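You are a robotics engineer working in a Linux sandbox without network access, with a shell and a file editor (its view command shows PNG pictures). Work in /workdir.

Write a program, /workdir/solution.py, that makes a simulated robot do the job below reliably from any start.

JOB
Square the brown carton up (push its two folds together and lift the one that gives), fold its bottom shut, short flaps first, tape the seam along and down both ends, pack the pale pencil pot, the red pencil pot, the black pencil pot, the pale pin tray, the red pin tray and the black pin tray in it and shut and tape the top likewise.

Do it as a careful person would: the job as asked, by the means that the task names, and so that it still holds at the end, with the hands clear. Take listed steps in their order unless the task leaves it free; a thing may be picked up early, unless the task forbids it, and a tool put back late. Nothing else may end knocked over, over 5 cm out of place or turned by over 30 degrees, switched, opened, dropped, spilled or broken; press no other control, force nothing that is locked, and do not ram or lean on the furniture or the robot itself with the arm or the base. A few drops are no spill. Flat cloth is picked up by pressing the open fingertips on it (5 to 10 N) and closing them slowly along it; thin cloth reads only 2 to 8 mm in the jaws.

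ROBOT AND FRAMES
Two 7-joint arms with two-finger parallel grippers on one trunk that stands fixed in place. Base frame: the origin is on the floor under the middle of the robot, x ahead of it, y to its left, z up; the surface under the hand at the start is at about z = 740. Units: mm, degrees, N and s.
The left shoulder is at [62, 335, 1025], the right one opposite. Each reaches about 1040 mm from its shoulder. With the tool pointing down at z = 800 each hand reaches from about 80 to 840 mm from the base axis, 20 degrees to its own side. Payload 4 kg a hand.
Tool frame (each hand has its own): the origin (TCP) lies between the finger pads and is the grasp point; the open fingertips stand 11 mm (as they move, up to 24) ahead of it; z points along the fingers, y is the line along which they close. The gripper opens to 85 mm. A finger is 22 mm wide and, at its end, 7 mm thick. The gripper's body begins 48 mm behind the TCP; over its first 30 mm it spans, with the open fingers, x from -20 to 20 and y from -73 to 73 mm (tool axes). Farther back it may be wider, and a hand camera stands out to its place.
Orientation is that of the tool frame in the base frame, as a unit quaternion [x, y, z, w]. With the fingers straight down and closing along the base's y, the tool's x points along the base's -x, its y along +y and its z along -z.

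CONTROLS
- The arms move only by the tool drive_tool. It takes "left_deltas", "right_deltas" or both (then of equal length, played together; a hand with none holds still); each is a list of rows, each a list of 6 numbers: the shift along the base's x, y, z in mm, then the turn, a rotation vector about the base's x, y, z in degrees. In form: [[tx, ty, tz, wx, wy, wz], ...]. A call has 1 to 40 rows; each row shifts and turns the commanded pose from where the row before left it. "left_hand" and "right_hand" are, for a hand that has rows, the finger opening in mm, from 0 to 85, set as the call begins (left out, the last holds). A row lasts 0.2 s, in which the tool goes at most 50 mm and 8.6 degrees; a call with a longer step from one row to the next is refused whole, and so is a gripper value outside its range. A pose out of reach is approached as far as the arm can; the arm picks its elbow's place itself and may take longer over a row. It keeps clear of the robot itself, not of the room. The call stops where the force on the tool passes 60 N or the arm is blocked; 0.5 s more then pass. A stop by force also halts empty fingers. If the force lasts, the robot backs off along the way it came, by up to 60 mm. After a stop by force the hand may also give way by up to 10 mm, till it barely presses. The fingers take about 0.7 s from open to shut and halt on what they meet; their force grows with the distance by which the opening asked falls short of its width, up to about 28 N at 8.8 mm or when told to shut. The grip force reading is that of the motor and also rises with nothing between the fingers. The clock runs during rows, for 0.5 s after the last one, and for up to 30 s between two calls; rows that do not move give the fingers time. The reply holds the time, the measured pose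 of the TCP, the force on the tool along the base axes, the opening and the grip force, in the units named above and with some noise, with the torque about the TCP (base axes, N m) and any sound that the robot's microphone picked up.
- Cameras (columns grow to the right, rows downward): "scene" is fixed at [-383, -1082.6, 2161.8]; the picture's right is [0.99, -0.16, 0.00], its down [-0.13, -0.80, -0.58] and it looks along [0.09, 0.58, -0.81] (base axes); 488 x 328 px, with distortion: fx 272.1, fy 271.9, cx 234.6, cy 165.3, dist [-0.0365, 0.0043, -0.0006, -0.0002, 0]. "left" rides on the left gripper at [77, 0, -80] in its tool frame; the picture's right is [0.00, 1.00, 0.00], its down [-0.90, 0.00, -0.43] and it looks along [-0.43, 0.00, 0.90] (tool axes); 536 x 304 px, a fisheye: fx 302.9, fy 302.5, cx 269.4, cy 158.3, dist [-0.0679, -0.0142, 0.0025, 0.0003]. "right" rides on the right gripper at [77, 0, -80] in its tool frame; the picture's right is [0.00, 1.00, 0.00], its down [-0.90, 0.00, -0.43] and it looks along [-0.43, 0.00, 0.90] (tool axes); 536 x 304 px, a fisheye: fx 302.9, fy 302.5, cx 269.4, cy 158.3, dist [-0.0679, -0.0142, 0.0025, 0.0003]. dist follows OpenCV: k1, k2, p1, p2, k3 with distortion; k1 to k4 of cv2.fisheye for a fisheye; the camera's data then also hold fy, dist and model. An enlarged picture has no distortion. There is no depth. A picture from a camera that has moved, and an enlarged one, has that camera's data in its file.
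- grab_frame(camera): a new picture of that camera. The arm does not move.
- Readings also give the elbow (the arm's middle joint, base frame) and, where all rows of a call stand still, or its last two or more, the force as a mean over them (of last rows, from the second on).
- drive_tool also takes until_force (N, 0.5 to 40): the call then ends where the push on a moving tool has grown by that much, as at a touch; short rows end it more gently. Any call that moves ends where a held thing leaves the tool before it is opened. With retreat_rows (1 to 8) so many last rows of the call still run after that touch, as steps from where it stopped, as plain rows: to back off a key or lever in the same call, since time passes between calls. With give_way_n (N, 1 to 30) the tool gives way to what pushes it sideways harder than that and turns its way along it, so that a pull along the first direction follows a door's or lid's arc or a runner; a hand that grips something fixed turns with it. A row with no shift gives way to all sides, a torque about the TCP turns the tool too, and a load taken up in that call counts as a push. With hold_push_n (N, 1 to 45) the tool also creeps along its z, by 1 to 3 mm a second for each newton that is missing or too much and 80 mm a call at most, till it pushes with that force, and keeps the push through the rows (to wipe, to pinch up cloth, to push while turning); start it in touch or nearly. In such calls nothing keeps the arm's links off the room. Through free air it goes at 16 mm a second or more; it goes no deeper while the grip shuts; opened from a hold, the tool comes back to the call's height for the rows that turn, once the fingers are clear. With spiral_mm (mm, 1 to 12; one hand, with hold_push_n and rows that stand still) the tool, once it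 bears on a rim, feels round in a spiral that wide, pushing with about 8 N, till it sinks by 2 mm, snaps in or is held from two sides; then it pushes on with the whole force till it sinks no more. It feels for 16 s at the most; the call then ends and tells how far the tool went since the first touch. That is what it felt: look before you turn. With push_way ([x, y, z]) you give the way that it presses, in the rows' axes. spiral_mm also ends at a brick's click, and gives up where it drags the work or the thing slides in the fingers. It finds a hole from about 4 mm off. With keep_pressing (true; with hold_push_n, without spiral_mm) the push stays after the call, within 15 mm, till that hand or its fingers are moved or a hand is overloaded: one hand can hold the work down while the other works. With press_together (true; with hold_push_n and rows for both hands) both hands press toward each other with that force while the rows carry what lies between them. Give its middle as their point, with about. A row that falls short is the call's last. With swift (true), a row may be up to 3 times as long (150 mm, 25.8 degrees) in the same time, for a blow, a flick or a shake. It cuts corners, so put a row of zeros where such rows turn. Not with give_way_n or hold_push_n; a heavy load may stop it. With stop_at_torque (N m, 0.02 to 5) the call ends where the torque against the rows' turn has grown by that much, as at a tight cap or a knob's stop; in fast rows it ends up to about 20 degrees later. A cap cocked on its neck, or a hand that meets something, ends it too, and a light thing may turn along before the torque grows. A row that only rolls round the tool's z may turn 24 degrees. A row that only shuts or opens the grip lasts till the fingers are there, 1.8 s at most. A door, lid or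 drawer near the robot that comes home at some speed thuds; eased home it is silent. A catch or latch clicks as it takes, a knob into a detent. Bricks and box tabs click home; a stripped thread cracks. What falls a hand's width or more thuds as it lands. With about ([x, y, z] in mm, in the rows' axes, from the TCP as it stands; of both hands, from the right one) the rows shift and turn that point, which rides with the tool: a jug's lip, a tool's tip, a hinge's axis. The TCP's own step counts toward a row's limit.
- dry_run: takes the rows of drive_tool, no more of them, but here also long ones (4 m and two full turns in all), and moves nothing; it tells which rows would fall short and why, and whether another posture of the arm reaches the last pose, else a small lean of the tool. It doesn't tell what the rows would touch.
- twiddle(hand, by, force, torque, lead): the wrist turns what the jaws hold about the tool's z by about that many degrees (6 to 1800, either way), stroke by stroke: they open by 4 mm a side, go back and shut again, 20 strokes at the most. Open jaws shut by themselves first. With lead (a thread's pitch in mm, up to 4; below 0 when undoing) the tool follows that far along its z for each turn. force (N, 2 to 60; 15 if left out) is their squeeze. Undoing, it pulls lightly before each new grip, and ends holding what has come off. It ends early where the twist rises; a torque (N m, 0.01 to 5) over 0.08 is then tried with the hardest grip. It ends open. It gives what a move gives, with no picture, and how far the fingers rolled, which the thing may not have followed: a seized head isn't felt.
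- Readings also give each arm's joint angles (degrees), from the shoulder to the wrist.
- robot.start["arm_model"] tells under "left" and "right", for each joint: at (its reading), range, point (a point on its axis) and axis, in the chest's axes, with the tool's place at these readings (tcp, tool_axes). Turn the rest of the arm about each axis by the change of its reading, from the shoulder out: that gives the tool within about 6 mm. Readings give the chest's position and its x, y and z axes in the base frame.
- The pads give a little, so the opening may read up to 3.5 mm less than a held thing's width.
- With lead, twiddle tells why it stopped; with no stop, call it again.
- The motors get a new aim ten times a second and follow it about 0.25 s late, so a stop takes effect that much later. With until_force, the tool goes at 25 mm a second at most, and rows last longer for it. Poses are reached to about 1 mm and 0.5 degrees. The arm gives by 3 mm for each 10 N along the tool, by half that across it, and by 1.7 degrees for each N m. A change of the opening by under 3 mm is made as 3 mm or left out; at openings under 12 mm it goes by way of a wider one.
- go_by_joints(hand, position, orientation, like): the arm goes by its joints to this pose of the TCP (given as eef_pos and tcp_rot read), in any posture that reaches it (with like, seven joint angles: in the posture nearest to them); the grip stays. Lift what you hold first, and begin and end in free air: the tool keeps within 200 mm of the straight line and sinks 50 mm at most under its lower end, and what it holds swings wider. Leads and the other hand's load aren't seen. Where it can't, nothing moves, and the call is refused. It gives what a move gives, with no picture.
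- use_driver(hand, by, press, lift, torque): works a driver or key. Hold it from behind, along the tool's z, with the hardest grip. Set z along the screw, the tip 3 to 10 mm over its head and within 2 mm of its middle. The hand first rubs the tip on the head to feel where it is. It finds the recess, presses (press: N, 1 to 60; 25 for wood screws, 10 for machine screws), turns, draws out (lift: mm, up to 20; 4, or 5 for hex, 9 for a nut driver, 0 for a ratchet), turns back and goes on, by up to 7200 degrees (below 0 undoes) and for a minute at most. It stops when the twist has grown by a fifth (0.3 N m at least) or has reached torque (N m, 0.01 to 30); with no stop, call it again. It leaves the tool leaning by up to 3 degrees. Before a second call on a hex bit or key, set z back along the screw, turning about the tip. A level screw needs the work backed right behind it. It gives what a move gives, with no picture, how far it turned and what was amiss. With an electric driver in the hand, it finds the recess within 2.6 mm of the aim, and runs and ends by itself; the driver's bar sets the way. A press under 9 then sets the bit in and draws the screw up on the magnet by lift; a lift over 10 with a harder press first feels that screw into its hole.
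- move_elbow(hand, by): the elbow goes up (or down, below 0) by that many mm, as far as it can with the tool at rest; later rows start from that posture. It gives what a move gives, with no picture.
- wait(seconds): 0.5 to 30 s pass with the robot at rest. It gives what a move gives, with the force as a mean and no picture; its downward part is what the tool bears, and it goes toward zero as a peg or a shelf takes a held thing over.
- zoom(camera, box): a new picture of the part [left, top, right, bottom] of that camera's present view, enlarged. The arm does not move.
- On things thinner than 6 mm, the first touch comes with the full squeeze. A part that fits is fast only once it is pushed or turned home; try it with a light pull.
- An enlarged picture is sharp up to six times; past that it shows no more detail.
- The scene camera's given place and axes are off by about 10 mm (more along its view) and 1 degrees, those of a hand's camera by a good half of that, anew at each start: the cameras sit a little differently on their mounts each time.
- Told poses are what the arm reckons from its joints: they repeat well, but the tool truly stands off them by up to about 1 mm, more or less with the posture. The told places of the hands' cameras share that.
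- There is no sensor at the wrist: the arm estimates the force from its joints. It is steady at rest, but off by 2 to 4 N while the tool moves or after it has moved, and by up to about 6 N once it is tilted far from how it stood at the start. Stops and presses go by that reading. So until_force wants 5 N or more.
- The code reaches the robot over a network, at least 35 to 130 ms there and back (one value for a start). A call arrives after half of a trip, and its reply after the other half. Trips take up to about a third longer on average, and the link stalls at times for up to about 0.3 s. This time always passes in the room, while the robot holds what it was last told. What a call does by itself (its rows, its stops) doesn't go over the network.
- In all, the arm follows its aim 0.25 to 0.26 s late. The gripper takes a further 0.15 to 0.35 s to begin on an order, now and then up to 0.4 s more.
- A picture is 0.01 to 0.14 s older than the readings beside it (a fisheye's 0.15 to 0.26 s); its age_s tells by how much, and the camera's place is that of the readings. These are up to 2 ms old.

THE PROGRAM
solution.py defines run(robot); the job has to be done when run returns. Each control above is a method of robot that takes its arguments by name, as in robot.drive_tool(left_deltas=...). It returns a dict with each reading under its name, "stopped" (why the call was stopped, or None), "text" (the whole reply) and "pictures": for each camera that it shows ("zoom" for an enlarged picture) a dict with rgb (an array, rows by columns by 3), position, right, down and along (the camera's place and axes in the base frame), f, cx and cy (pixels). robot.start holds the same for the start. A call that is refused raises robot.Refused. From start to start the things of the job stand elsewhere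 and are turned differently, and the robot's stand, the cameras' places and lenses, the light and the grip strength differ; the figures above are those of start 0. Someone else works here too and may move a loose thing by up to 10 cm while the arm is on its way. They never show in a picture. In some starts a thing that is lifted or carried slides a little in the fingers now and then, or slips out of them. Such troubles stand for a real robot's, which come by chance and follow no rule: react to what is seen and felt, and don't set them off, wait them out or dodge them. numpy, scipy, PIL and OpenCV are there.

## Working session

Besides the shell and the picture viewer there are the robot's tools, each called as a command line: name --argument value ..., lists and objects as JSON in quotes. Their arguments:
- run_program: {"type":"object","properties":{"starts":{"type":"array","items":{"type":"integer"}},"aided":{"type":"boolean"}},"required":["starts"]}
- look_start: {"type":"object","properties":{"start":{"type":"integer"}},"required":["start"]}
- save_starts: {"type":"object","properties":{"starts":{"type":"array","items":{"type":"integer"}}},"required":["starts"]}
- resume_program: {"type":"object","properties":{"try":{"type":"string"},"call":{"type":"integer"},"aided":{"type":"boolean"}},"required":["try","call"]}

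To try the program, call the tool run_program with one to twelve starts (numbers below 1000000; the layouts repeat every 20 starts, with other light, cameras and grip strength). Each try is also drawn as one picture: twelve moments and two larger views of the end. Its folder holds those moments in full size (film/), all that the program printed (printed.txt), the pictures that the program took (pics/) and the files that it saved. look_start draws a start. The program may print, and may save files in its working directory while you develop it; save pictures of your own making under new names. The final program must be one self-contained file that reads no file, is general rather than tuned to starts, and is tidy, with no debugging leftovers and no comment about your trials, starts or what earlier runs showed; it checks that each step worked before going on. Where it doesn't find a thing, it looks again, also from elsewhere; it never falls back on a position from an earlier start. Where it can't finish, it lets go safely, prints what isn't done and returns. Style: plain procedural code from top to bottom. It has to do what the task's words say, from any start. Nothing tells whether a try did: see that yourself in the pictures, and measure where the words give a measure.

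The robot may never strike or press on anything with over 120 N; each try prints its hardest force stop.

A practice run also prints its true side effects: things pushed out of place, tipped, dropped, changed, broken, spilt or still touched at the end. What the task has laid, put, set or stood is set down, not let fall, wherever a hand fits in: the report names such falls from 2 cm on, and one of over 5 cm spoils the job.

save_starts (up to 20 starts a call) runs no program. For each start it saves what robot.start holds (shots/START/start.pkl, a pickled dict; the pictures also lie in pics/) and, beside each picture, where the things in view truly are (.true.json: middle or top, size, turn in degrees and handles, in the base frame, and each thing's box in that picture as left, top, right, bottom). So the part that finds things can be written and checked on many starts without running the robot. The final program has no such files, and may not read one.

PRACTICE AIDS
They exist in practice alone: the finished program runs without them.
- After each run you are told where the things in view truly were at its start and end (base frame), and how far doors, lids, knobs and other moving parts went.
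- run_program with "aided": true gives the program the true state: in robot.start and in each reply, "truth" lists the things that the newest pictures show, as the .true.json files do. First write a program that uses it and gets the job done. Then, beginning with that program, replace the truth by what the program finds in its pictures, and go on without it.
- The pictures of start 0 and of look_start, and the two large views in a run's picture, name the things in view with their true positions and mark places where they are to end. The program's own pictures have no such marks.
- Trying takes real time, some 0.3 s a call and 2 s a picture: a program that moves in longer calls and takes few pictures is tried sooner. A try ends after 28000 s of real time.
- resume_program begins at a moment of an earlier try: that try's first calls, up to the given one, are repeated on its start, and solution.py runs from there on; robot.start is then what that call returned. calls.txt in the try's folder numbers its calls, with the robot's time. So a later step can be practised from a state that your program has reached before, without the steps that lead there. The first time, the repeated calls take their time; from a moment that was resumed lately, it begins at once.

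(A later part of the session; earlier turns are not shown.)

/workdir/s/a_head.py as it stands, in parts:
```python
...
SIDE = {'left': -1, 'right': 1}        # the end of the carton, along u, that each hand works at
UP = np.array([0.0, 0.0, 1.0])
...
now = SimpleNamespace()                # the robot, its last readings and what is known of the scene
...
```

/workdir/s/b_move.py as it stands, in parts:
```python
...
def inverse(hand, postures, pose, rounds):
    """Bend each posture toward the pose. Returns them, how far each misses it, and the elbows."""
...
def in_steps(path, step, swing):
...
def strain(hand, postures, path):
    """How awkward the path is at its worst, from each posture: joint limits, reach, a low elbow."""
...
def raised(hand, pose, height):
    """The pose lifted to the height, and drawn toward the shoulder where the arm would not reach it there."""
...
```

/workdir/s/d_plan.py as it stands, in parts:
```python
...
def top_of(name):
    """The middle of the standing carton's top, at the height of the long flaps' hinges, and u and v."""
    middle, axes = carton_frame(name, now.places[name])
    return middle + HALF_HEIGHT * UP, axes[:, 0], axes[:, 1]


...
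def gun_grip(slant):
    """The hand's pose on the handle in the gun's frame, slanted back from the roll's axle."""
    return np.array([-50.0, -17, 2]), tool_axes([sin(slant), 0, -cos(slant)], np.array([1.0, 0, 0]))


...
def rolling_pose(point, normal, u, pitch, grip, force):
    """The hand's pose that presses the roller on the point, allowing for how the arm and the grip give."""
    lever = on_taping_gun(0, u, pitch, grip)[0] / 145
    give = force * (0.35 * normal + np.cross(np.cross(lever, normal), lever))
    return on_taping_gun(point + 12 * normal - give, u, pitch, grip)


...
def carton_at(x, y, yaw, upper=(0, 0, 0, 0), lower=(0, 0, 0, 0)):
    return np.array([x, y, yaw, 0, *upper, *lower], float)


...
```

```bash
cd /workdir; cat s/dev.py; cat w/mk.py; cat w/ed.py; cat w/ld.py; cat w/p1.py; nproc; ls runs | tail -5
```

```text
import pickle, base64, traceback, time as _time, zlib
np.set_printoptions(precision=1, suppress=True, linewidth=200)
def log(s): open('log.txt', 'a').write(s + '\n')
def truths():
    return {t['name'].replace('brown carton ', '').replace('brown carton', 'carton'): t for t in getattr(now, 'truth', [])}
def report(name, place, sure, shots, solids=None):
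    T = truths(); s = ''
    if name in ITEMS or name == 'tape gun':
        t = T.get('red tape gun' if name == 'tape gun' else name)
        if t: per = 90 if 'pot' in name else 360 if 'gun' in name else 180; s = 'err %s' % np.r_[place[:2] - t['centre'][:2], (place[2] - t['yaw'] + per / 2) % per - per / 2]
    elif name in SQUARED:
        ws = [np.array(T[w]['centre']) for w in ('left wall', 'right wall') if w in T]
        if len(ws) == 2: s = 'err %s' % (carton_frame(name, place)[0] - (ws[0] + ws[1]) / 2)
        s += ' ' + ' '.join(f"{n.replace(' flap','').replace('bottom','B').replace('top','T').replace(' wall','W').replace(' ','')[0]}{n.split()[1][0]}={v['now']:.0f}" for n, v in sorted(T.items(), key=lambda e: e[0].split()[1:2]) if 'now' in v and n not in ('back wall', 'right wall'))
    elif name == 'grip' and 'red tape gun' in T:
        t = T['red tape gun']; p, R = pose_of('right'); g = now.grip[0] + place[:3], spin(place[3:]) @ now.grip[1]; Rg = R @ g[1].T; pg = p - Rg @ g[0]
        s = 'true centre %s handle %s' % (Rg.T @ (t['centre'] - pg), Rg.T @ (t['handles'][0] - pg) - [-93.4, -17, 0])
    elif place is None: s = 'F %s %s' % (force_on('left'), force_on('right'))
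    log('  %.0f %s %s %.2f %s' % (now.last['time'], name, '' if place is None else place.round().astype(int) if len(place) > 6 else place, sure, s))
    if shots:
        now.count += 1; ims = []
        for shot in shots:
            im = np.ascontiguousarray(shot.picture['rgb'][:, :, ::-1]); so = solids or shape(name, place)
            w, n = outline(so, shot)
            for q in project(shot, w @ np.vstack(so)): cv2.circle(im, tuple(q.round().astype(int).tolist()), 0, (0, 255, 255), -1)
            ims.append(im)
        cv2.imwrite('v%03d_%s.png' % (now.count, name.replace(' ', '_')), np.hstack(ims))
        pickle.dump((name, place, [(s.hand, s.picture, s.hands) for s in shots], now.mount, now.table_colour, now.truth), open('v%03d.pkl' % now.count, 'wb'))
def shoot(hand):
    r = now.robot.grab_frame(camera=hand)
    if now.truth_time != now.last['time']: now.truth, now.truth_time = [], now.last['time']
    now.truth = now.truth + r.get('truth', [])
    hands = {h: (pose_of(h), gap_of(h)) for h in HANDS}
    shot = read_picture(hand, r['pictures'][hand], hands)
    return shot
KEEP = ('mount', 'table_colour', 'places', 'table_edges', 'gun_home', 'held', 'holder', 'grip', 'load', 'packing_place', 'lie')
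def run(robot):
    begin(robot); now.scene = SNAP and robot.grab_frame(camera="scene")["pictures"]["scene"]; now.count = 0; now.truth = []; now.truth_time = -1
    if STATE: now.__dict__.update(pickle.loads(zlib.decompress(base64.b64decode(STATE))))
    exec(PATCH)
    for i, (what, step) in list(enumerate(STEPS))[FIRST:LAST]:
        t0 = _time.process_time(); log('%d %s t %.1f' % (i, what, now.last['time']))
        try:
            if not attempt(step): print('GAVE UP at', i, what); return
        except Exception:
            mishap(_sys.exc_info()[1], True); return
        open('state%02d.txt' % (i + 1), 'w').write('%s\n%s' % (now.last['time'], base64.b64encode(zlib.compress(pickle.dumps({k: getattr(now, k) for k in KEEP if hasattr(now, k)}))).decode()))
import sys as _sys
class Enough(Exception): pass
def mishap(trouble, last=False):
    tb = traceback.extract_tb(_sys.exc_info()[2]); now.mishaps = getattr(now, 'mishaps', 0) + 1
    s = ' '.join(['%.0f' % now.last['time'], '>'.join('%s:%d' % (f.name, f.lineno) for f in tb[1:] if f.name not in ('attempt', '<lambda>')), str(trouble)[:110], *[l[:150] for l in now.last['text'].split('\n') if 'reach' in l or 'heard' in l]])
    print(s); log('!! ' + s)
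    if now.mishaps >= MISHAPS and not last: raise Enough()
JOINTS = True
_command = command
def command(control, **arguments):
    stopped = _command(control, **arguments)
    f = _sys._getframe(1)
    while f.f_code.co_name in ('move', 'set_fingers', 'roll', 'command', 'travel', 'descend', 'press'): f = f.f_back
    T = {t['name'].replace('brown carton ', '').replace('brown carton', 'carton'): t for t in now.last.get('truth', [])}
    s = '%.1f %s:%d' % (now.last['time'], f.f_code.co_name, f.f_lineno - f.f_code.co_firstlineno)
    for h in HANDS:
        if h + '_deltas' in arguments or arguments.get('hand') == h or stopped: s += ' %s%s F%s g%.0f' % (h[0].upper(), pose_of(h)[0].round().astype(int), force_on(h).round().astype(int), gap_of(h)) + (' J%s E%s' % (np.round(now.last[h + '_joint angles']).astype(int), np.round(now.last[h + '_elbow']).astype(int)) if JOINTS else '')
    s += ' |' + ' '.join(f"{n.split()[0][0]}{n.split()[1][0]}={v['now']:.0f}" for n, v in sorted(T.items(), key=lambda e: e[0].split()[1:2]) if 'now' in v and n not in ('back wall', 'right wall'))
    for n in ('carton', now.held and now.held.replace('tape gun', 'red tape gun')):
        if n in T: s += ' %s y%.0f t%.0f' % (np.round(T[n]['centre']).astype(int), T[n]['yaw'], T[n]['tilt'])
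    s += ''.join(' ' + l for l in now.last['text'].split('\n') if l.startswith('heard')) + (' STOP ' + stopped[:60] if stopped else '')
    open('trace.txt', 'a').write(' '.join(s.split()) + '\n')
    if f.f_code.co_name in SNAP:
        X = next((np.r_[p[:2], 860] for n, p in now.places.items() if 'carton' in n)); p = now.scene
        d = X - p['position']; x, y, z = d @ p['right'], d @ p['down'], d @ p['along']; u, v = p['cx'] + p['f'] * x / z, p['cy'] + p['f'] * y / z; h = 260 * p['f'] / np.linalg.norm(d)
        r = now.robot.zoom(camera='scene', box=[int(u - h), int(v - h), int(u + h), int(v + h)])
        cv2.imwrite('z%06.1f.png' % now.last['time'], r['pictures']['zoom']['rgb'][:, :, ::-1])
    return stopped
import sys,glob,re,os
# [SNAP=fn,fn] mk.py LAST            : from the start up to step LAST
# mk.py LAST RUN FIRST  : resume from the state that RUN saved before step FIRST
src=''.join(open(f'/workdir/s/{f}.py').read() for f in ('a_head','b_move','c_see','d_plan','e_job','dev'))
last=int(sys.argv[1]); state='';first=0
if len(sys.argv)>2:
    d=glob.glob(f'/workdir/runs/{sys.argv[2]}*')[0]; first=int(sys.argv[3]); t,state=open(f'{d}/state{first:02d}.txt').read().split('\n')
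    print(d,'time',t); L=open(d+'/calls.txt').read().splitlines()
    print('\n'.join(l[:110] for l in L if re.search(r'\b%s\b'%re.escape(t),l[:40])))
snap=[s for s in os.environ.get('SNAP','').split(',') if s]
open('/workdir/solution.py','w').write(src+f'\nSTATE={state!r}\nFIRST={os.environ.get("FIRST",first)}\nLAST={last}\nSNAP={snap!r}\nMISHAPS={os.environ.get("MISHAPS",4)}\nPATCH={os.environ.get("PATCH","")!r}\n')
compile(open('/workdir/solution.py').read(),'s','exec')
import re
def F(f): return '/workdir/s/'+{'a':'a_head','b':'b_move','c':'c_see','d':'d_plan','e':'e_job','v':'dev'}[f]+'.py'
def sub(f,a,b):
    s=open(F(f)).read(); assert s.count(a)==1,(f,a,s.count(a)); open(F(f),'w').write(s.replace(a,b))
def subfn(f,name,new):
    s=open(F(f)).read(); i=s.index('\ndef %s('%name)+1; m=re.search(r'\n\n\n(?=\S)',s[i:]); j=i+m.start() if m else len(s.rstrip('\n'))
    new=new.strip('\n')
    open(F(f),'w').write(s[:i]+new+s[j:] if new else s[:i]+s[j+3:])
import pickle,sys,glob
src=''.join(open(f'/workdir/s/{f}.py').read() for f in ('a_head','b_move','c_see','d_plan','e_job'))
exec(compile(src,'s','exec'))
np.set_printoptions(precision=2,suppress=True,linewidth=200)
now.held=None
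def load(p):
    name,place,sh,now.mount,now.table_colour,now.truth=pickle.load(open(glob.glob('/workdir/runs/'+p+'.pkl')[0],'rb'))
    return name,place,[read_picture(*s) for s in sh]
import zlib,base64,time
read_arms(pickle.load(open('/workdir/shots/3/start.pkl','rb')))
def state(run,k):
    t,s=open(glob.glob(f'/workdir/runs/{run}*/state{k:02d}.txt')[0]).read().split('\n'); now.__dict__.update(pickle.loads(zlib.decompress(base64.b64decode(s))))
from ld import *
L=pickle.load(open('/workdir/w/lay.pkl','rb'))
np.set_printoptions(precision=0,suppress=True,linewidth=200)
def layout(k):
    if glob.glob(f'/workdir/w/st{k}.txt'):
        now.__dict__.update(pickle.loads(zlib.decompress(base64.b64decode(open(f'/workdir/w/st{k}.txt').read().split('\n')[1])))); return
    now.places=pickle.load(open(f'/workdir/w/cal{k}.pkl','rb'))[1] if glob.glob(f'/workdir/w/cal{k}.pkl') else L[k]
    pts=np.vstack([s for n,p in now.places.items() for s in shape(n,p)]); now.table_edges=np.array([[-1,0,pts[:,0].min()-15.]])
for k in map(int,sys.argv[1:]):
    layout(k)
    if 'tape gun' not in now.places or 'leaflet' not in now.places: print(k,'incomplete'); continue
    t0=time.time(); now.gun_home=now.places['tape gun']; p=parking_place(); print(k,'park',p-now.gun_home,end=' '); now.places['tape gun']=p; t1=time.time()
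    c=squaring_place(); print('drag',c-now.places.pop('flat carton'),end=' '); t2=time.time()
    ly=now.places['lying carton']=squared_place(c); planes=obstacles(others('lying carton'))
    g=work_place('lying carton','inverted carton'); print('inv',g[:3],'%.0f'%taping_reach(g),np.array([carrying_style(h,'lying carton',ly,'inverted carton',g,planes)[1] for h in HANDS]),end=' '); t3=time.time()
    del now.places['lying carton']; g[4:8]=90; now.places['inverted carton']=i=g
    g=work_place('inverted carton','upright carton'); r=resting_place(g); t4=time.time(); body=skin(shape('upright carton',g))
    print('up',g[:3],'%.0f'%taping_reach(g),np.array([carrying_style(h,*e,planes)[1] for e in (('inverted carton',i,'lying carton',r),('lying carton',r,'upright carton',g)) for h in HANDS]),'room %.0f %.0f'%(clearance(body,planes),clearance(body,obstacles({'tape gun':now.gun_home}))),end=' ')
    del now.places['inverted carton']; g[6:8]=-14; now.places['upright carton']=g; s=''
    for n in ITEMS:
        if n not in now.places: continue
        for _ in range(2):
            h,q,goal=packing_choice(n); path=item_path(n,q,goal); s+=h[0].upper()+'%.0f'%(best_posture(h,path)[1]+crowding(hand_skin(path[:3],24),obstacles(others(n)),8))
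            if goal is None: break
            now.places[n]=goal
        del now.places[n]; s+=' '
    print(s,'t',np.diff([t0,t1,t2,t3,t4,time.time()]),flush=True)
2
064_start2
065_start4
065_start9
066_start4
067_start4
```

```bash
cd /workdir; cat runs/067_start4/log.txt | cut -c1-220 | tail -75; grep -n "lay_tape" runs/067_start4/trace.txt | sed -n 18,34p | cut -c1-260
```

```text
14 fold its top shut t 958.8
  971 upright carton [ 361 -338  -91    0    1    1  -17  -22   90   90   90   90] 0.93 err [ 1.1 -0.6  0. ] rb=90 lb=90 rt=-0 lt=0 ft=-23 bt=-19 lw=89
  1000 fold  0.00 F [0.3 3.5 7.7] [ 0.8 -3.5  4.9]
  1013 fold  0.00 F [0.6 2.5 7.1] [-7.4 -0.1 23.8]
  1020 upright carton [ 361 -339  -91   -1   88   88   50   45   90   90   90   90] 0.98 err [0.9 0.4 0. ] rb=90 lb=90 bt=52 rt=88 lt=88 ft=46 lw=89
15 tape its top t 1020.1
  1029 tape gun [ 523.  -541.2   12.9] 0.92 err [ 0.  -0.2 -0.1]
  1032 tape gun [ 523.9 -539.9   13.3] 0.96 err [0.9 1.1 0.3]
  1037 height  1020.00 F [-0.7  1.3  0.7] [-0.2 -2.   2.7]
  1052 grip [2.  0.1 2.  0.1 0.6 0.4] 1.00 true centre [-0.2  0.6  1.8] handle [0.1 0.3 1.1]
  1057 upright carton [ 360 -340  -91   -1   88   88   49   46   90   90   90   90] 1.00 err [-0.  -1.5  0. ] fb=90 lt=88 ft=46 bt=52 rt=88 lw=89
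  1066 roll  0.00 F [-2.4  3.6 24. ] [-0.2 -2.1 -2.6]
  1068 roll  1.00 F [-2.4  3.9 24. ] [ 1.2 -9.6 -3.1]
  1072 roll  2.00 F [-2.4  4.  24.1] [ 1.  -8.8 -4.7]
  1076 roll  1.00 F [-2.4  3.7 23.9] [-0.6 -2.6 -3.3]
  1078 roll  0.00 F [-2.4  3.5 23.8] [ 0.7 -2.8  6.1]
  1083 roll  3.00 F [-2.4  3.4 23.7] [ 0.2 -3.5  7.2]
  1099 roll  0.00 F [-5.5  6.2 19.3] [ 0.7 -2.1 -3.5]
  1100 grip [-1.1 -0.4  0.3 -0.4  0.2 -1.4] 1.00 true centre [ 0.2 -0.8  1.8] handle [-0.5  0.7  1.5]
  1107 roll  3.00 F [-5.3  5.5 19.1] [ 0.4 -2.7  4.2]
  1112 roll  0.00 F [-5.2  5.3 19. ] [ 1.3 -2.4 -2.8]
  1114 roll  1.00 F [-4.7  0.1 15.9] [ 1.1  7.5 -2.2]
  1116 roll  0.00 F [-4.5  0.1 16.1] [ 0.5  4.8 -2.8]
!! 1117 tape_seam:1375>lay_tape:1365>roll:1319>move:274 the right hand did not get where it should right hand out of reach, approached as far as the arm can: row 4 (row 4: the arm would meet the robot's body; short by 4.
  1133 height  940.00 F [-2.7 -0.9  0. ] [ 0.1 -1.6 -3.7]
  1144 grip [-1.3 -0.1 -0.4 -0.3  0.2 -0.1] 1.00 true centre [-1.2 -1.1  1.4] handle [-1.7  1.   0.7]
  1152 tape gun [ 525.3 -538.5   12.8] 0.91 err [1.3 1.5 0.8]
  1169 upright carton [ 364 -349  -89   -1   88   88   82   82   90   90   90   90] 0.97 err [0.6 0.3 0. ] rt=90 lt=90 bt=90 ft=90 lw=89
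  1184 tape gun [ 524.6 -538.4   12.5] 0.93 err [0.6 1.6 0.5]
  1186 tape gun [ 524.4 -538.7   12.8] 0.98 err [0.4 1.3 0.8]
  1192 height  860.00 F [-1.   1.1 -1.2] [-0.2 -0.5  5.6]
  1207 grip [ 0.8 -0.   1.8  0.1  0.6 -0.1] 1.00 true centre [ 0.2 -0.1  1.4] handle [-0.6 -0.2  1.1]
  1212 upright carton [ 363 -348  -89   -1   88   88   79   79   90   90   90   90] 0.99 err [-1.   0.8  0. ] lt=90 ft=90 bt=90 rt=90 lw=89
  1222 roll  0.00 F [-4.4  8.2 22. ] [-0.5 -2.1 -2.5]
  1224 roll  1.00 F [-4.5  8.4 22.1] [  0.8 -10.4  -3.5]
  1228 roll  3.00 F [-4.4  8.4 22.1] [-0.6 -8.2 -3.6]
  1232 roll  1.00 F [-4.2  8.  21.8] [ 0.2 -2.6 -2.2]
  1234 roll  0.00 F [-4.1  7.6 21.6] [ 0.5 -2.1  7.8]
  1235 roll  0.00 F [-4.2  7.6 21.8] [ 1.1 -1.2  6.2]
  1241 roll  3.00 F [-4.1  7.5 21.6] [-0.4 -2.6  5.1]
  1254 roll  1.00 F [-5.7  6.2 18.8] [ 0.2 -2.5 -2.1]
  1256 grip [ 0.1 -0.3 -0.7 -0.2  0.2 -0.9] 1.00 true centre [ 0.3 -0.7  1.9] handle [0.5 0.9 0.6]
  1262 roll  3.00 F [-5.   4.8 18.2] [ 1.5 -2.9  6.9]
  1268 roll  0.00 F [-5.   4.3 18.3] [ 1.2 -2.2 -2.2]
  1270 roll  1.00 F [-2.7 -0.2 15.5] [ 0.6  7.  -2.3]
  1274 roll  2.00 F [-2.6 -0.6 15.5] [ 0.5  5.4 -3.5]
  1277 roll  0.00 F [-2.6 -0.3 15.7] [ 0.4 -1.6 -2.9]
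  1284 height  860.00 F [-2.   0.8  0.2] [ 0.2 -2.1 -2.1]
  1294 grip [-2.3 -0.1 -0.  -0.3  0.4 -0.3] 1.00 true centre [-1.1 -1.1  0.3] handle [-2.4  0.1 -0.1]
  1303 tape gun [ 524.5 -538.5   12.2] 0.92 err [1.5 0.5 1.2]
  1319 upright carton [ 365 -351  -88   -1   90   90   85   84   90   90   90   90] 0.89 err [1.  0.9 0. ] rt=90 lt=90 bt=90 ft=90 lw=89
  1319 tape [1. 1. 1.] 0.00 
16 put the tape gun back t 1319.0
  1324 tape gun [ 522.2 -538.8   11.8] 0.94 err [-0.8  0.2  0.8]
  1326 tape gun [ 522.2 -538.8   12. ] 0.99 err [-0.8  0.2  1. ]
  1339 tape gun [ 523.6 -499.4   -1.2] 0.96 err [-0.4  0.6 -0.2]
43:1112.1 lay_tape:57 R[362 -55 953] F[ 1 -2 -3] g22 J[ -81 -118 -36 95 -56 101 -150] E[ -6 36 827] |lb=90 fb=90 rb=90 lt=90 ft=90 bt=90 rt=90 lw=89 [ 442 -339 790] y-91 t90 [ 363 -107 947] y-92 t89
44:1114.5 lay_tape:58 R[361 -66 953] F[ 1 8 -2] g22 J[ -81 -118 -34 98 -57 102 -148] E[ -2 33 821] |lb=90 fb=90 rb=90 lt=90 ft=90 bt=90 rt=90 lw=89 [ 443 -342 790] y-91 t90 [ 362 -118 945] y-92 t90 heard: rip
45:1115.9 lay_tape:58 R[362 -66 953] F[ 0 5 -3] g22 J[ -82 -118 -34 98 -57 102 -148] E[ -1 33 821] |lb=90 fb=90 rb=90 lt=90 ft=90 bt=90 rt=90 lw=89 [ 443 -342 790] y-91 t90 [ 363 -117 945] y-92 t90
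46:1117.4 lay_tape:59 R[361 -66 942] F[ 1 4 -2] g22 J[ -81 -120 -34 98 -58 102 -149] E[ -2 28 813] |lb=90 fb=90 rb=90 lt=90 ft=90 bt=90 rt=90 lw=89 [ 443 -342 790] y-91 t90 [ 363 -117 934] y-92 t90
75:1208.1 lay_tape:36 L[ 302 -175 1107] F[-1 1 0] g85 J[ 72 12 -1 94 26 43 -93] E[ 91 251 1437] |lt=90 rt=90 bt=90 ft=90 lw=89 [ 445 -347 790] y-89 t90 [ 368 -660 972] y93 t89
76:1212.4 lay_tape:36 L[ 364 -282 947] F[0 1 0] g80 J[ 35 43 -36 82 10 31 26] E[ 296 172 1336] |lt=90 ft=90 bt=90 rt=90 lw=89 [ 445 -347 790] y-89 t90 [ 368 -660 972] y93 t89
77:1217.3 lay_tape:39 L[ 365 -282 855] F[-5 8 22] g83 J[ 36 50 -33 87 12 18 27] E[ 323 146 1296] |lt=90 ft=90 bt=90 rt=90 lw=89 [ 445 -347 790] y-89 t90 [ 367 -660 972] y93 t89
78:1219.8 lay_tape:41 R[ 364 -622 923] F[ 0 -1 -2] g22 J[ 60 -86 78 109 -133 -63 4] E[-139 -699 1064] |lt=90 ft=90 bt=90 rt=90 lw=89 [ 445 -347 790] y-89 t90 [ 366 -611 872] y92 t89
79:1221.6 lay_tape:42 R[ 364 -609 922] F[ 0 -2 -2] g22 J[ 60 -85 78 112 -133 -62 2] E[-142 -697 1067] |lt=90 ft=90 bt=90 rt=90 lw=89 [ 445 -347 790] y-89 t90 [ 365 -598 871] y92 t89
80:1224.2 lay_tape:43 R[ 362 -597 930] F[ 1 -10 -4] g22 J[ 59 -83 77 115 -132 -59 0] E[-147 -692 1081] |lt=90 ft=90 bt=90 rt=90 lw=89 [ 445 -347 790] y-89 t90 [ 364 -588 879] y91 t90 heard: rip
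81:1227.5 lay_tape:44 R[ 363 -596 984] F[-1 -8 -4] g22 J[ 59 -78 72 112 -138 -63 -1] E[-142 -688 1116] |lt=90 ft=90 bt=90 rt=90 lw=89 [ 445 -347 790] y-89 t90 [ 364 -588 932] y92 t90 heard: rip, snap, rip, rip
82:1231.5 lay_tape:45 R[ 363 -572 1011] F[ 0 -3 -2] g22 J[ 59 -74 68 114 -140 -62 -5] E[-142 -679 1147] |lt=90 ft=90 bt=90 rt=90 lw=89 [ 445 -347 790] y-89 t90 [ 364 -564 959] y93 t89 heard: rip
83:1233.9 lay_tape:46 R[ 363 -580 1001] F[ 0 -2 8] g22 J[ 59 -76 70 113 -139 -62 -3] E[-142 -683 1132] |lt=90 ft=90 bt=90 rt=90 lw=89 [ 445 -347 790] y-89 t90 [ 364 -571 949] y92 t89
84:1235.2 lay_tape:46 R[ 363 -579 1001] F[ 1 -1 6] g22 J[ 59 -76 70 113 -139 -62 -3] E[-143 -683 1133] |lt=90 ft=90 bt=90 rt=90 lw=89 [ 445 -347 790] y-89 t90 [ 364 -570 950] y92 t89
85:1240.6 lay_tape:47 R[ 361 -474 1001] F[ 0 -3 5] g22 J[ 57 -69 66 130 -139 -47 -16] E[-145 -662 1182] |lt=90 ft=90 bt=90 rt=90 lw=89 [ 445 -347 790] y-89 t90 [ 363 -465 950] y92 t89 heard: rip, rip, rip
86:1242.6 lay_tape:49 L[ 365 -280 896] F[-2 1 -1] g85 J[ 36 46 -34 85 11 24 27] E[ 309 158 1317] |lt=90 ft=90 bt=90 rt=90 lw=89 [ 445 -347 790] y-89 t90 [ 363 -465 950] y92 t89
87:1246.2 lay_tape:50 L[ 435 -273 872] F[-2 1 0] g0 J[ 27 64 -31 59 -23 54 -20] E[ 396 163 1215] |lt=90 ft=90 bt=90 rt=90 lw=89 [ 445 -347 790] y-89 t90 [ 363 -465 950] y92 t89
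```

View /workdir/runs/067_start4/v018_upright_carton.png

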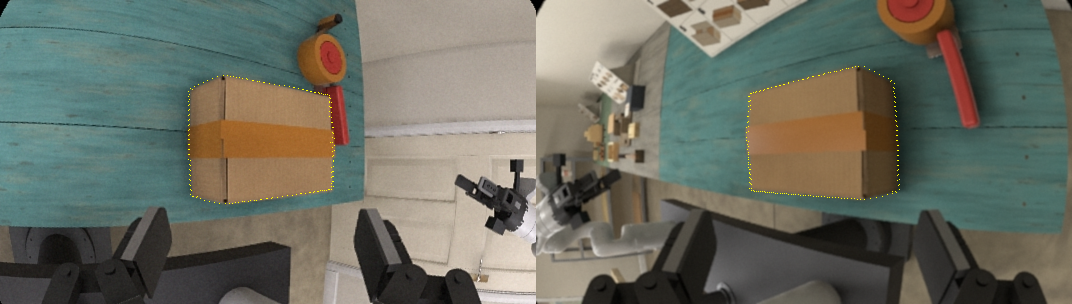

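```bash
cd /workdir; grep -n "lay_tape\|carry_gun\|change_posture" runs/067_start4/trace.txt | grep " R\[" | sed -e 's/|.*//' | cut -c1-150; echo; grep "lay_tape\|carry_gun\|change_posture" runs/065_start4/trace.txt | grep " R\[" | sed -e 's/|.*//' | cut -c1-150 | tail -32
```

```text
18:1027.2 change_posture:3 R[ 419 -583 1090] F[ 0 -2 1] g85 J[ 51 -42 81 112 4 41 52] E[-108 -551 1341] 
23:1040.5 carry_gun:14 R[ 479 -569 1200] F[-1 -1 -2] g22 J[ 58 -33 78 95 1 52 43] E[ -49 -523 1383] 
24:1044.5 change_posture:3 R[ 448 -593 1260] F[ 1 -2 -4] g22 J[ 39 -47 62 122 -18 7 8] E[-170 -529 1316] 
25:1051.8 carry_gun:14 R[ 351 -663 1024] F[-1 -2 -2] g22 J[-53 32 41 96 -59 97 -85] E[ 192 -514 1380] 
29:1063.4 lay_tape:41 R[ 349 -611 922] F[ 1 -2 -2] g22 J[-52 37 38 113 -63 85 -69] E[ 213 -535 1359] 
30:1065.9 lay_tape:42 R[ 350 -597 923] F[ 0 -2 -3] g22 J[-51 35 38 116 -63 84 -68] E[ 211 -526 1365] 
31:1068.5 lay_tape:43 R[ 349 -586 931] F[ 1 -10 -3] g22 J[-49 32 39 119 -63 81 -67] E[ 203 -505 1380] 
32:1071.8 lay_tape:44 R[ 349 -585 984] F[ 1 -9 -5] g22 J[-47 25 41 116 -58 84 -76] E[ 180 -467 1404] 
33:1075.6 lay_tape:45 R[ 351 -561 1012] F[-1 -3 -3] g22 J[-43 18 42 118 -56 81 -81] E[ 153 -424 1424] 
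34:1078.0 lay_tape:46 R[ 350 -567 1002] F[ 1 -3 6] g22 J[-45 21 41 117 -57 83 -79] E[ 165 -443 1416] 
35:1083.3 lay_tape:47 R[ 352 -463 1001] F[ 0 -4 7] g22 J[-35 7 40 133 -57 70 -83] E[ 104 -369 1441] 
39:1099.1 lay_tape:52 R[ 359 -211 1000] F[ 1 -2 -4] g22 J[ -78 -104 -40 125 -54 79 -130] E[-29 68 920] 
40:1100.3 lay_tape:53 R[ 359 -211 1000] F[ 1 -2 -3] g22 J[ -77 -102 -42 125 -53 76 -132] E[-41 67 931] 
41:1107.1 lay_tape:55 R[361 -84 976] F[ 0 -3 4] g22 J[ -81 -115 -35 101 -55 98 -145] E[ -7 44 843] 
42:1108.2 lay_tape:56 R[361 -84 976] F[ 0 -3 4] g22 J[ -81 -115 -35 101 -55 98 -145] E[ -7 44 844] 
43:1112.1 lay_tape:57 R[362 -55 953] F[ 1 -2 -3] g22 J[ -81 -118 -36 95 -56 101 -150] E[ -6 36 827] 
44:1114.5 lay_tape:58 R[361 -66 953] F[ 1 8 -2] g22 J[ -81 -118 -34 98 -57 102 -148] E[ -2 33 821] 
45:1115.9 lay_tape:58 R[362 -66 953] F[ 0 5 -3] g22 J[ -82 -118 -34 98 -57 102 -148] E[ -1 33 821] 
46:1117.4 lay_tape:59 R[361 -66 942] F[ 1 4 -2] g22 J[ -81 -120 -34 98 -58 102 -149] E[ -2 28 813] 
54:1134.5 carry_gun:14 R[ 363 -69 1200] F[ 1 -1 -4] g22 J[ -86 -88 -27 80 -43 99 -134] E[ 24 89 1033] 
55:1143.7 carry_gun:14 R[ 481 -567 854] F[ 0 -2 -2] g22 J[-98 62 -65 125 -67 -7 142] E[ 1 -693 1230] 
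67:1182.2 change_posture:3 R[ 421 -580 1090] F[ 2 -1 2] g85 J[ 52 -46 76 113 -166 -40 -139] E[-116 -570 1322] 
72:1195.7 carry_gun:14 R[ 480 -566 1200] F[ 0 0 -2] g22 J[ 62 -41 70 95 -162 -53 -152] E[ -59 -572 1348] 
73:1205.3 change_posture:3 R[ 366 -672 1200] F[ 1 -3 -2] g22 J[ 69 -62 63 70 -153 -92 4] E[ -64 -677 1228] 
74:1207.1 carry_gun:14 R[ 366 -672 1023] F[ 0 -2 -2] g22 J[ 64 -78 71 92 -142 -76 7] E[-111 -702 1122] 
78:1219.8 lay_tape:41 R[ 364 -622 923] F[ 0 -1 -2] g22 J[ 60 -86 78 109 -133 -63 4] E[-139 -699 1064] 
79:1221.6 lay_tape:42 R[ 364 -609 922] F[ 0 -2 -2] g22 J[ 60 -85 78 112 -133 -62 2] E[-142 -697 1067] 
80:1224.2 lay_tape:43 R[ 362 -597 930] F[ 1 -10 -4] g22 J[ 59 -83 77 115 -132 -59 0] E[-147 -692 1081] 
81:1227.5 lay_tape:44 R[ 363 -596 984] F[-1 -8 -4] g22 J[ 59 -78 72 112 -138 -63 -1] E[-142 -688 1116] 
82:1231.5 lay_tape:45 R[ 363 -572 1011] F[ 0 -3 -2] g22 J[ 59 -74 68 114 -140 -62 -5] E[-142 -679 1147] 
83:1233.9 lay_tape:46 R[ 363 -580 1001] F[ 0 -2 8] g22 J[ 59 -76 70 113 -139 -62 -3] E[-142 -683 1132] 
84:1235.2 lay_tape:46 R[ 363 -579 1001] F[ 1 -1 6] g22 J[ 59 -76 70 113 -139 -62 -3] E[-143 -683 1133] 
85:1240.6 lay_tape:47 R[ 361 -474 1001] F[ 0 -3 5] g22 J[ 57 -69 66 130 -139 -47 -16] E[-145 -662 1182] 
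89:1254.1 lay_tape:52 R[ 358 -221 1001] F[ 0 -2 -2] g22 J[ 49 22 -28 129 -121 -85 -95] E[ 166 -216 1416] 
90:1255.6 lay_tape:53 R[ 359 -221 1000] F[ 0 -2 -2] g22 J[ 59 20 -15 129 -122 -80 -92] E[ 138 -209 1420] 
91:1262.5 lay_tape:55 R[357 -96 976] F[ 2 -3 7] g22 J[ 69 40 -14 106 -125 -94 -86] E[ 163 -82 1349] 
92:1263.6 lay_tape:56 R[357 -97 976] F[ 2 -3 7] g22 J[ 69 40 -14 106 -125 -94 -87] E[ 163 -82 1349] 
93:1267.9 lay_tape:57 R[357 -66 952] F[ 1 -2 -2] g22 J[ 71 47 -12 99 -125 -97 -85] E[ 166 -43 1314] 
94:1270.3 lay_tape:58 R[356 -76 951] F[ 1 7 -2] g22 J[ 70 45 -13 102 -125 -95 -87] E[ 165 -52 1323] 
95:1273.7 lay_tape:59 R[356 -77 902] F[ 0 5 -4] g22 J[ 71 51 -12 103 -124 -91 -92] E[ 172 -24 1291] 
96:1277.2 lay_tape:60 R[356 19 912] F[ 0 -2 -3] g22 J[ 75 58 -11 80 -125 -102 -79] E[ 159 13 1248] 
99:1284.4 lay_tape:64 R[ 360 -250 1071] F[ 0 -2 -2] g22 J[ 55 0 -12 128 -126 -77 -76] E[ 62 -336 1446] 
100:1286.0 carry_gun:14 R[ 360 -250 1201] F[ 0 -3 -2] g22 J[ 53 -9 -11 109 -129 -91 -53] E[ 25 -386 1440] 
101:1293.9 carry_gun:14 R[ 479 -565 852] F[ 0 -1 -2] g22 J[ 81 -109 67 129 -77 -71 167] E[ 5 -727 895] 
107:1314.6 change_posture:3 R[ 303 -581 1090] F[-1 -2 1] g45 J[-91 23 -22 90 -30 96 64] E[ 51 -494 1412] 

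513.7 lay_tape:51 R[ 420 -158 1078] F[ 1 -2 3] g22 J[ 12 25 -72 121 75 97 104] E[ 229 -302 1409] 
516.1 lay_tape:52 R[ 420 -158 1078] F[ 1 -2 3] g22 J[ 13 24 -72 121 75 97 104] E[ 227 -302 1410] 
522.8 lay_tape:54 R[ 378 -39 1054] F[ 1 -3 8] g22 J[ 55 35 -40 105 71 104 103] E[ 203 -141 1372] 
524.3 lay_tape:55 R[ 378 -39 1054] F[ 1 -2 9] g22 J[ 67 30 -21 106 66 95 107] E[ 149 -138 1389] 
528.1 lay_tape:56 R[ 368 -9 1030] F[ 1 -2 -2] g22 J[ 70 37 -20 101 67 98 107] E[ 151 -93 1360] 
530.4 lay_tape:57 R[ 371 -21 1030] F[-1 5 -2] g22 J[ 69 36 -20 104 67 96 105] E[ 152 -105 1368] 
533.4 lay_tape:58 R[372 -21 979] F[-2 3 -2] g22 J[ 70 41 -20 106 68 93 98] E[ 161 -74 1343] 
537.2 lay_tape:59 R[338 79 990] F[ 0 -2 -3] g22 J[ 77 50 -19 84 67 104 109] E[ 138 -21 1300] 
545.9 lay_tape:63 R[ 544 -518 1136] F[-1 -1 -2] g22 J[ 98 -68 59 81 49 83 175] E[ 124 -714 1185] 
553.0 carry_gun:12 R[ 478 -568 855] F[ 0 -2 -2] g22 J[ 80 -57 120 128 34 -2 41] E[ 16 -677 1259] 
618.1 change_posture:3 R[ 417 -582 1090] F[ 1 -1 2] g85 J[-116 64 -116 110 48 53 10] E[-118 -661 1214] 
631.6 carry_gun:14 R[ 476 -567 1200] F[ 0 -2 -3] g22 J[-103 56 -122 92 46 65 6] E[ -33 -662 1266] 
636.0 change_posture:3 R[ 502 -571 1259] F[-1 -2 -2] g22 J[-116 47 -119 102 45 35 -58] E[ -88 -595 1317] 
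641.9 carry_gun:14 R[ 578 -583 1102] F[-1 -1 -3] g22 J[ -74 54 -69 58 1 81 -147] E[ 142 -656 1278] 
658.8 lay_tape:40 R[ 558 -535 1002] F[ 1 -1 -3] g22 J[ -80 56 -69 81 3 61 -144] E[ 109 -674 1262] 
660.4 lay_tape:41 R[ 553 -523 1002] F[ 1 -1 -2] g22 J[ -81 55 -70 84 2 59 -144] E[ 104 -670 1269] 
662.9 lay_tape:42 R[ 549 -513 1010] F[ 2 -10 -3] g22 J[ -82 52 -70 88 2 56 -144] E[ 95 -657 1287] 
666.1 lay_tape:43 R[ 548 -512 1063] F[ 2 -8 -3] g22 J[ -83 49 -73 82 0 62 -148] E[ 91 -641 1306] 
669.9 lay_tape:44 R[ 541 -488 1091] F[ 2 -2 -4] g22 J[ -84 44 -75 84 -2 62 -148] E[ 83 -618 1331] 
672.1 lay_tape:45 R[ 543 -496 1080] F[ 0 -1 6] g22 J[ -83 47 -75 83 -1 63 -148] E[ 86 -632 1317] 
673.3 lay_tape:45 R[ 543 -495 1080] F[ 1 -1 4] g22 J[ -83 47 -75 84 -1 62 -148] E[ 85 -631 1318] 
678.5 lay_tape:46 R[ 508 -399 1080] F[ 0 -3 5] g22 J[ -89 39 -82 101 -6 50 -151] E[ 54 -590 1356] 
692.5 lay_tape:51 R[ 421 -162 1080] F[ 2 -2 -3] g22 J[ -74 -83 -44 123 -63 62 -111] E[ -65 69 1070] 
693.4 lay_tape:52 R[ 421 -162 1080] F[ 2 -2 -3] g22 J[ -74 -83 -44 123 -63 62 -111] E[ -65 69 1070] 
700.2 lay_tape:54 R[ 376 -44 1056] F[ 1 -2 6] g22 J[ -78 -107 -28 108 -64 89 -125] E[-30 61 899] 
701.1 lay_tape:55 R[ 376 -44 1056] F[ 1 -2 6] g22 J[ -78 -107 -28 108 -64 89 -125] E[-30 61 899] 
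705.0 lay_tape:56 R[ 366 -15 1033] F[ 1 -2 -2] g22 J[ -79 -113 -25 103 -65 95 -129] E[-19 49 861] 
707.2 lay_tape:57 R[ 369 -27 1032] F[-3 7 -2] g22 J[ -79 -112 -26 106 -66 93 -127] E[-20 49 861] 
708.4 lay_tape:57 R[ 369 -27 1031] F[-2 5 -2] g22 J[ -79 -113 -26 106 -66 93 -128] E[-20 49 860] 
712.0 lay_tape:58 R[369 -26 983] F[-2 4 -1] g22 J[ -80 -120 -24 108 -70 97 -131] E[-10 26 811] 
715.9 lay_tape:59 R[335 72 993] F[ 0 -3 -4] g22 J[ -79 -115 -21 87 -68 105 -145] E[-17 42 844] 
724.6 lay_tape:63 R[ 538 -481 1145] F[ 0 -1 -2] g22 J[-175 -39 -88 84 -79 114 -93] E[ 328 -296 1348] 
```

```bash
cd /workdir/w; cat > t2.py <<'E'
from ld import *
np.set_printoptions(precision=0,suppress=True,linewidth=200)
print(now.arm['right'].range.T)
def sim(J,place,name,z0=118):
    now.places={name:carton_at(*place)}; top,u,v=top_of(name); g=gun_grip(50)
    on_top=lambda along,pitch: rolling_pose(top+along*u+2.5*UP,UP,u,pitch,g,2)
    path=[on_top(0,p) for p in np.linspace(118,40,12)]
    for st,sw,pp in ((10,2,path),(70,18,path),(70,18,[path[0],path[-1]])):
        q=np.array([J],float)
        for pose in in_steps(pp,st,sw): q,miss,el=inverse('right',q,pose,5)
        print('  ',q[0],el[0],miss)
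for J,pl,n,real in (((-35,7,40,133,-57,70,-83),(360,-340,-91),'upright carton','-78 -104 -40 125 -54 79 -130'),
  ((57,-69,66,130,-139,-47,-16),(363,-348,-89),'upright carton','49 22 -28 129 -121 -85 -95'),
  ((-89,39,-82,101,-6,50,-151),(465,-280,-70),'inverted carton','-74 -83 -44 123 -63 62 -111')):
    print(J,'real',real); sim(J,pl,n)
E
python3 t2.py; grep -h "lay_tape:4[5-7]\|lay_tape:5[0-2]" ../runs/06[0-5]*/trace.txt | grep " R\[" | sed -e 's/|.*//' -e 's/F\[[^]]*\]//'| cut -c1-150 | tail -40; grep -l dry_run ../runs/*/calls.txt | head
```

```text
[[-175. -126. -175.    2. -175. -117. -175.]
 [ 175.  126.  175.  145.  175.  117.  175.]]
(-35, 7, 40, 133, -57, 70, -83) real -78 -104 -40 125 -54 79 -130
   [ -61.  -74.  -73.  125.  -25.   47. -168.] [-146.   20. 1135.] [0.]
   [ -60.  -71.  -76.  125.  -21.   45. -174.] [-147.   12. 1157.] [0.]
   [ -60.  -70.  -76.  125.  -20.   45. -175.] [-148.   10. 1161.] [0.]
(57, -69, 66, 130, -139, -47, -16) real 49 22 -28 129 -121 -85 -95
   [  52.   22.  -25.  129. -121.  -84.  -94.] [ 161. -213. 1416.] [0.]
   [  46.   23.  -32.  129. -121.  -86.  -96.] [ 178. -217. 1412.] [0.]
   [  37.   27.  -45.  128. -119.  -92.  -99.] [ 212. -224. 1403.] [0.]
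(-89, 39, -82, 101, -6, 50, -151) real -74 -83 -44 123 -63 62 -111
   [-139.   -8. -204.  125.   71.   71. -247.] [  92. -278. 1442.] [0.]
   [-148.   -9. -215.  125.   72.   73. -248.] [ 103. -283. 1441.] [0.]
   [-167.  -13. -239.  125.   74.   80. -251.] [ 142. -295. 1436.] [0.]
313.7 lay_tape:46 L[ 402 -268 951]  g85 J[ 26 48 -52 82 41 34 -4] E[ 340 201 1311] R[ 430 -459 1079] F[-1 -1 -4] g22 J[ -87 12 -37 110 -46 68 -111] E[
326.6 lay_tape:50 R[ 387 -210 1081]  g22 J[ -74 -85 -40 125 -54 65 -118] E[ -60 72 1056] 
333.3 lay_tape:52 R[ 365 -79 1051]  g22 J[ -78 -104 -32 108 -58 90 -132] E[-34 67 921] 
319.0 lay_tape:45 R[ 527 -496 1079]  g22 J[ -74 86 -133 88 63 89 160] E[ 160 -737 1062] 
324.3 lay_tape:46 R[ 496 -398 1079]  g22 J[ -73 83 -134 104 63 81 143] E[ 166 -734 1080] 
337.3 lay_tape:51 R[ 419 -157 1078]  g22 J[ 17 22 -65 120 74 94 105] E[ 208 -294 1417] 
338.9 lay_tape:52 R[ 419 -157 1078]  g22 J[ 32 15 -44 121 70 83 108] E[ 151 -282 1433] 
495.6 lay_tape:45 R[ 534 -496 1079]  g22 J[ -70 88 -139 86 67 94 159] E[ 189 -731 1043] 
500.8 lay_tape:46 R[ 501 -397 1079]  g22 J[ -69 86 -138 104 67 87 141] E[ 198 -727 1057] 
513.7 lay_tape:51 R[ 420 -158 1078]  g22 J[ 12 25 -72 121 75 97 104] E[ 229 -302 1409] 
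516.1 lay_tape:52 R[ 420 -158 1078]  g22 J[ 13 24 -72 121 75 97 104] E[ 227 -302 1410] 
672.1 lay_tape:45 R[ 543 -496 1080]  g22 J[ -83 47 -75 83 -1 63 -148] E[ 86 -632 1317] 
673.3 lay_tape:45 R[ 543 -495 1080]  g22 J[ -83 47 -75 84 -1 62 -148] E[ 85 -631 1318] 
678.5 lay_tape:46 R[ 508 -399 1080]  g22 J[ -89 39 -82 101 -6 50 -151] E[ 54 -590 1356] 
692.5 lay_tape:51 R[ 421 -162 1080]  g22 J[ -74 -83 -44 123 -63 62 -111] E[ -65 69 1070] 
693.4 lay_tape:52 R[ 421 -162 1080]  g22 J[ -74 -83 -44 123 -63 62 -111] E[ -65 69 1070] 
307.3 lay_tape:45 R[ 522 -501 1080]  g22 J[ 90 -66 74 91 -147 -68 2] E[ 67 -712 1202] 
312.4 lay_tape:46 R[ 491 -402 1079]  g22 J[ 87 -60 70 107 -148 -55 -10] E[ 50 -693 1237] 
325.0 lay_tape:51 R[ 416 -161 1078]  g22 J[ 74 9 7 122 -116 -72 -66] E[ 84 -264 1440] 
325.9 lay_tape:52 R[ 416 -161 1078]  g22 J[ 74 9 7 122 -116 -72 -66] E[ 84 -264 1440] 
488.1 lay_tape:45 R[ 530 -499 1080]  g22 J[ -80 36 -55 86 -21 65 -132] E[ 95 -569 1369] 
489.4 lay_tape:45 R[ 529 -499 1080]  g22 J[ -80 35 -55 86 -21 65 -132] E[ 94 -567 1371] 
490.6 lay_tape:45 R[ 529 -500 1080]  g22 J[ -80 36 -55 86 -21 65 -132] E[ 94 -568 1370] 
491.7 lay_tape:45 R[ 529 -499 1081]  g22 J[ -80 35 -55 86 -21 65 -132] E[ 95 -567 1371] 
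496.9 lay_tape:46 R[ 496 -401 1081]  g22 J[ -86 25 -64 103 -29 56 -130] E[ 63 -504 1408] 
509.5 lay_tape:51 R[ 417 -162 1081]  g22 J[ -74 -84 -44 121 -60 63 -115] E[ -64 70 1066] 
510.3 lay_tape:52 R[ 417 -162 1082]  g22 J[ -74 -84 -44 121 -60 63 -115] E[ -64 70 1066] 
663.1 lay_tape:45 R[ 536 -500 1080]  g22 J[ -83 68 -106 84 -143 -71 2] E[ 92 -717 1188] 
664.5 lay_tape:45 R[ 536 -500 1080]  g22 J[ -83 68 -106 84 -143 -71 2] E[ 91 -716 1190] 
669.6 lay_tape:46 R[ 501 -402 1081]  g22 J[ -86 63 -109 102 -143 -58 -11] E[ 71 -701 1223] 
682.2 lay_tape:51 R[ 417 -164 1080]  g22 J[ -88 -10 -148 123 -114 -63 -62] E[ 41 -255 1439] 
683.1 lay_tape:52 R[ 417 -164 1080]  g22 J[ -88 -10 -148 123 -114 -63 -62] E[ 41 -255 1439] 
```

```bash
cd /workdir/w; cat > t2.py <<'E'
from ld import *
np.set_printoptions(precision=0,suppress=True,linewidth=200)
def cands(hand,path):
    bearing = SIDE[hand] * np.degrees(np.arctan2(path[0][0][1] + SIDE[hand] * 330, path[0][0][0] - 60))
    seeds = np.array([[bearing + 0.8 * swivel, 30, swivel, 90, twist, 70, 0] for swivel in range(-90, 91, 20) for twist in (0, 90, -90)], float)
    postures, miss, _ = inverse(hand, seeds, path[0], 35)
    P=postures[miss<1]; P = np.vstack([P, P * [1, 1, 1, 1, 1, -1, 1] + [0, 0, 0, 0, 180, 0, 180]])
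    P = np.vstack([P, P * [1, -1, 1, 1, 1, 1, 1] + [180, 0, 180, 0, 0, 0, 0]])
    P=(P+180)%360-180; L=now.arm[hand].range
    return P[((P>L[:,0])&(P<L[:,1])).all(1)]
for pl,name in (((360,-340,-91),'upright carton'),((465,-280,-70),'inverted carton'),((440,-210,-80),'upright carton')):
    now.places={name:carton_at(*pl)}; top,u,v=top_of(name); g=gun_grip(50)
    on_top=lambda along,pitch: rolling_pose(top+along*u+2.5*UP,UP,u,pitch,g,8)
    on_wall=lambda end,h,so=0: rolling_pose(top+end*(111.5+so)*u+h*UP,end*u,u,122 if end>0 else 26,g,8)
    way=[on_wall(1,40,70),on_wall(1,-60),on_top(0,118),on_top(0,40),on_wall(-1,-60)]
    way=[raised('right',way[0],1200)]+way
    fine=way[:3]+[on_top(104,118)]+[on_top(0,p) for p in np.linspace(118,40,7)]+[on_top(-101,32),way[-1]]
    P=cands('right',way); c=strain('right',P,way); c2=strain('right',P,fine)
    q=P.copy(); sp=0
    for pose in in_steps(fine,35,9):
        q2,miss,el=inverse('right',q,pose,5); sp=np.maximum(sp,np.abs(q2-q)[:,0]); q=q2
    print(pl); seen=[]
    for i in np.argsort(c2)[:60]:
        if any(np.abs(P[i]-s).max()<12 for s in seen): continue
        seen.append(P[i]); print('  ',P[i],'%.1f %.1f'%(c[i],c2[i]),'sp %.0f'%sp[i],q[i],el[i])
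        if len(seen)>9: break
E
python3 t2.py
```

```text
(360, -340, -91)
   [  64.  -60.   64.   76. -156.  -88.    3.] 13.0 10.7 sp 6 [  58.   59.  -32.   97. -117. -107.  -96.] [ 256.  -30. 1245.]
   [ -55.   21.   36.   75.  123. -111.   69.] 49.0 47.5 sp 6 [-65. -94. -87.  96. 154. -70.  -6.] [-129.   45.  990.]
   [ -47.   23.   50.   76.  119. -116.   72.] 46.9 47.8 sp 9 [-65. -89. -93.  96. 161. -67. -13.] [-129.   47. 1027.]
   [ 61. -30. 115.  76. 157. -89.  44.] 48.3 52.4 sp 19 [-66. -85. -98.  96. 167. -66. -18.] [-125.   47. 1056.]
   [  88.  -78.   26.   74. -120. -111.  -24.] 72.1 54.6 sp 4 [ 101.   59.   38.   98. -150.  -71.  -63.] [   1.   27. 1239.]
   [ 88. -78.  26.  74.  60. 111. 156.] 72.0 54.7 sp 4 [101.  59.  38.  98.  30.  71. 117.] [   0.   27. 1239.]
   [ -67.   20.   17.   75.  129. -106.   65.] 57.6 58.9 sp 3 [ -66. -102.  -77.   96.  145.  -76.    3.] [-119.   40.  934.]
   [ -92.   78. -154.   74. -120. -111.  -24.] 69.7 64.5 sp 5 [ -80.  -61. -139.   96. -152.  -69.  -59.] [ -17.   31. 1228.]
   [ -92.   78. -154.   74.   60.  111.  156.] 69.7 64.5 sp 5 [ -80.  -61. -138.   96.   28.   69.  121.] [ -17.   31. 1228.]
   [ -59.   20.   30.   75.  -55.  110. -112.] 71.6 72.2 sp 5 [ -65.  -96.  -84.   96.  -29.   72. -183.] [-127.   44.  973.]
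(465, -280, -70)
   [ 105.  -58.   82.   47. -157.  -95.   15.] 2.6 2.7 sp 6 [  79.   41.   -7.  107. -115.  -88.  -79.] [ 119.  -63. 1345.]
   [ -74.   60. -103.   47. -152.  -96.   12.] 24.3 24.4 sp 5 [ -94.  -40. -172.  107. -118.  -78.  -74.] [  62.  -57. 1345.]
   [ -53.   38.   -9.   45.  136. -102.   46.] 31.4 31.3 sp 4 [-55. -85. -83. 106. 156. -51.   7.] [-188.    9. 1058.]
   [ 127.  -38.  171.   45.  -44.  102. -134.] 32.0 32.1 sp 3 [ 128.   88.  101.  109.  -28.   53. -168.] [-186.   12. 1035.]
   [ 127.  -38.  171.   45.  136. -102.   46.] 32.6 32.6 sp 3 [128.  88. 101. 109. 152. -53.  12.] [-186.   12. 1035.]
   [ -53.   38.   -9.   45.  -44.  102. -134.] 33.5 33.0 sp 4 [ -55.  -85.  -83.  106.  -24.   51. -172.] [-188.    9. 1057.]
   [ 113.  -65.   61.   44. -134. -101.    5.] 46.7 39.4 sp 3 [ 105.   43.   33.  108. -130.  -67.  -65.] [ -10.  -46. 1328.]
   [-60.  39. -26.  45. 146. -98.  42.] 37.9 41.8 sp 1 [-57. -95. -71. 106. 141. -59.  22.] [-174.   17.  982.]
   [ -60.   39.  -26.   45.  -34.   98. -138.] 38.0 42.1 sp 1 [ -57.  -95.  -71.  106.  -39.   59. -158.] [-174.   17.  982.]
   [ -67.   65. -119.   44. -134. -101.    5.] 57.7 52.8 sp 2 [ -74.  -46. -142.  106. -131.  -63.  -61.] [ -38.  -41. 1316.]
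(440, -210, -80)
   [  81.  -50.   75.   80. -166.  -74.    4.] 21.9 8.0 sp 14 [  73.   61.  -13.   78. -116.  -99.  -75.] [ 171.   19. 1232.]
   [ -86.   69. -132.   80.   46.   88.  159.] 14.6 15.7 sp 33 [ 60.  67. -40.  78.  81. 116.  99.] [ 258.    2. 1190.]
   [ -86.   69. -132.   80. -134.  -88.  -21.] 14.7 18.4 sp 33 [  60.   67.  -40.   78.  -99. -116.  -81.] [ 258.    2. 1190.]
   [  93.  -63.   58.   77. -142.  -82.  -14.] 50.4 38.0 sp 3 [  97.   63.   33.   80. -145.  -77.  -56.] [  18.   45. 1211.]
   [ 93. -63.  58.  77.  38.  82. 166.] 50.7 38.2 sp 3 [ 97.  63.  33.  79.  35.  77. 124.] [  17.   45. 1211.]
   [ -99.   50. -105.   80. -166.  -74.    4.] 34.2 46.1 sp 14 [-106.  -60. -187.   79. -117.  -94.  -73.] [ 143.   24. 1237.]
   [-63.  17. -14.  78. 135. -88.  51.] 57.0 53.8 sp 5 [-69. -93. -87.  77. 155. -73.  -8.] [-103.   57.  995.]
   [117. -17. 166.  78. 135. -88.  51.] 55.1 56.4 sp 4 [114.  96.  97.  80. 151. -75.  -6.] [-101.   56.  978.]
   [-76.  19. -33.  78. 141. -84.  46.] 62.8 67.0 sp 1 [ -70. -100.  -75.   77.  143.  -79.    0.] [-93.  54. 943.]
   [104. -19. 147.  78. 141. -84.  46.] 65.0 71.7 sp 3 [113. 102. 108.  80. 141. -80.   2.] [-88.  52. 928.]
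```

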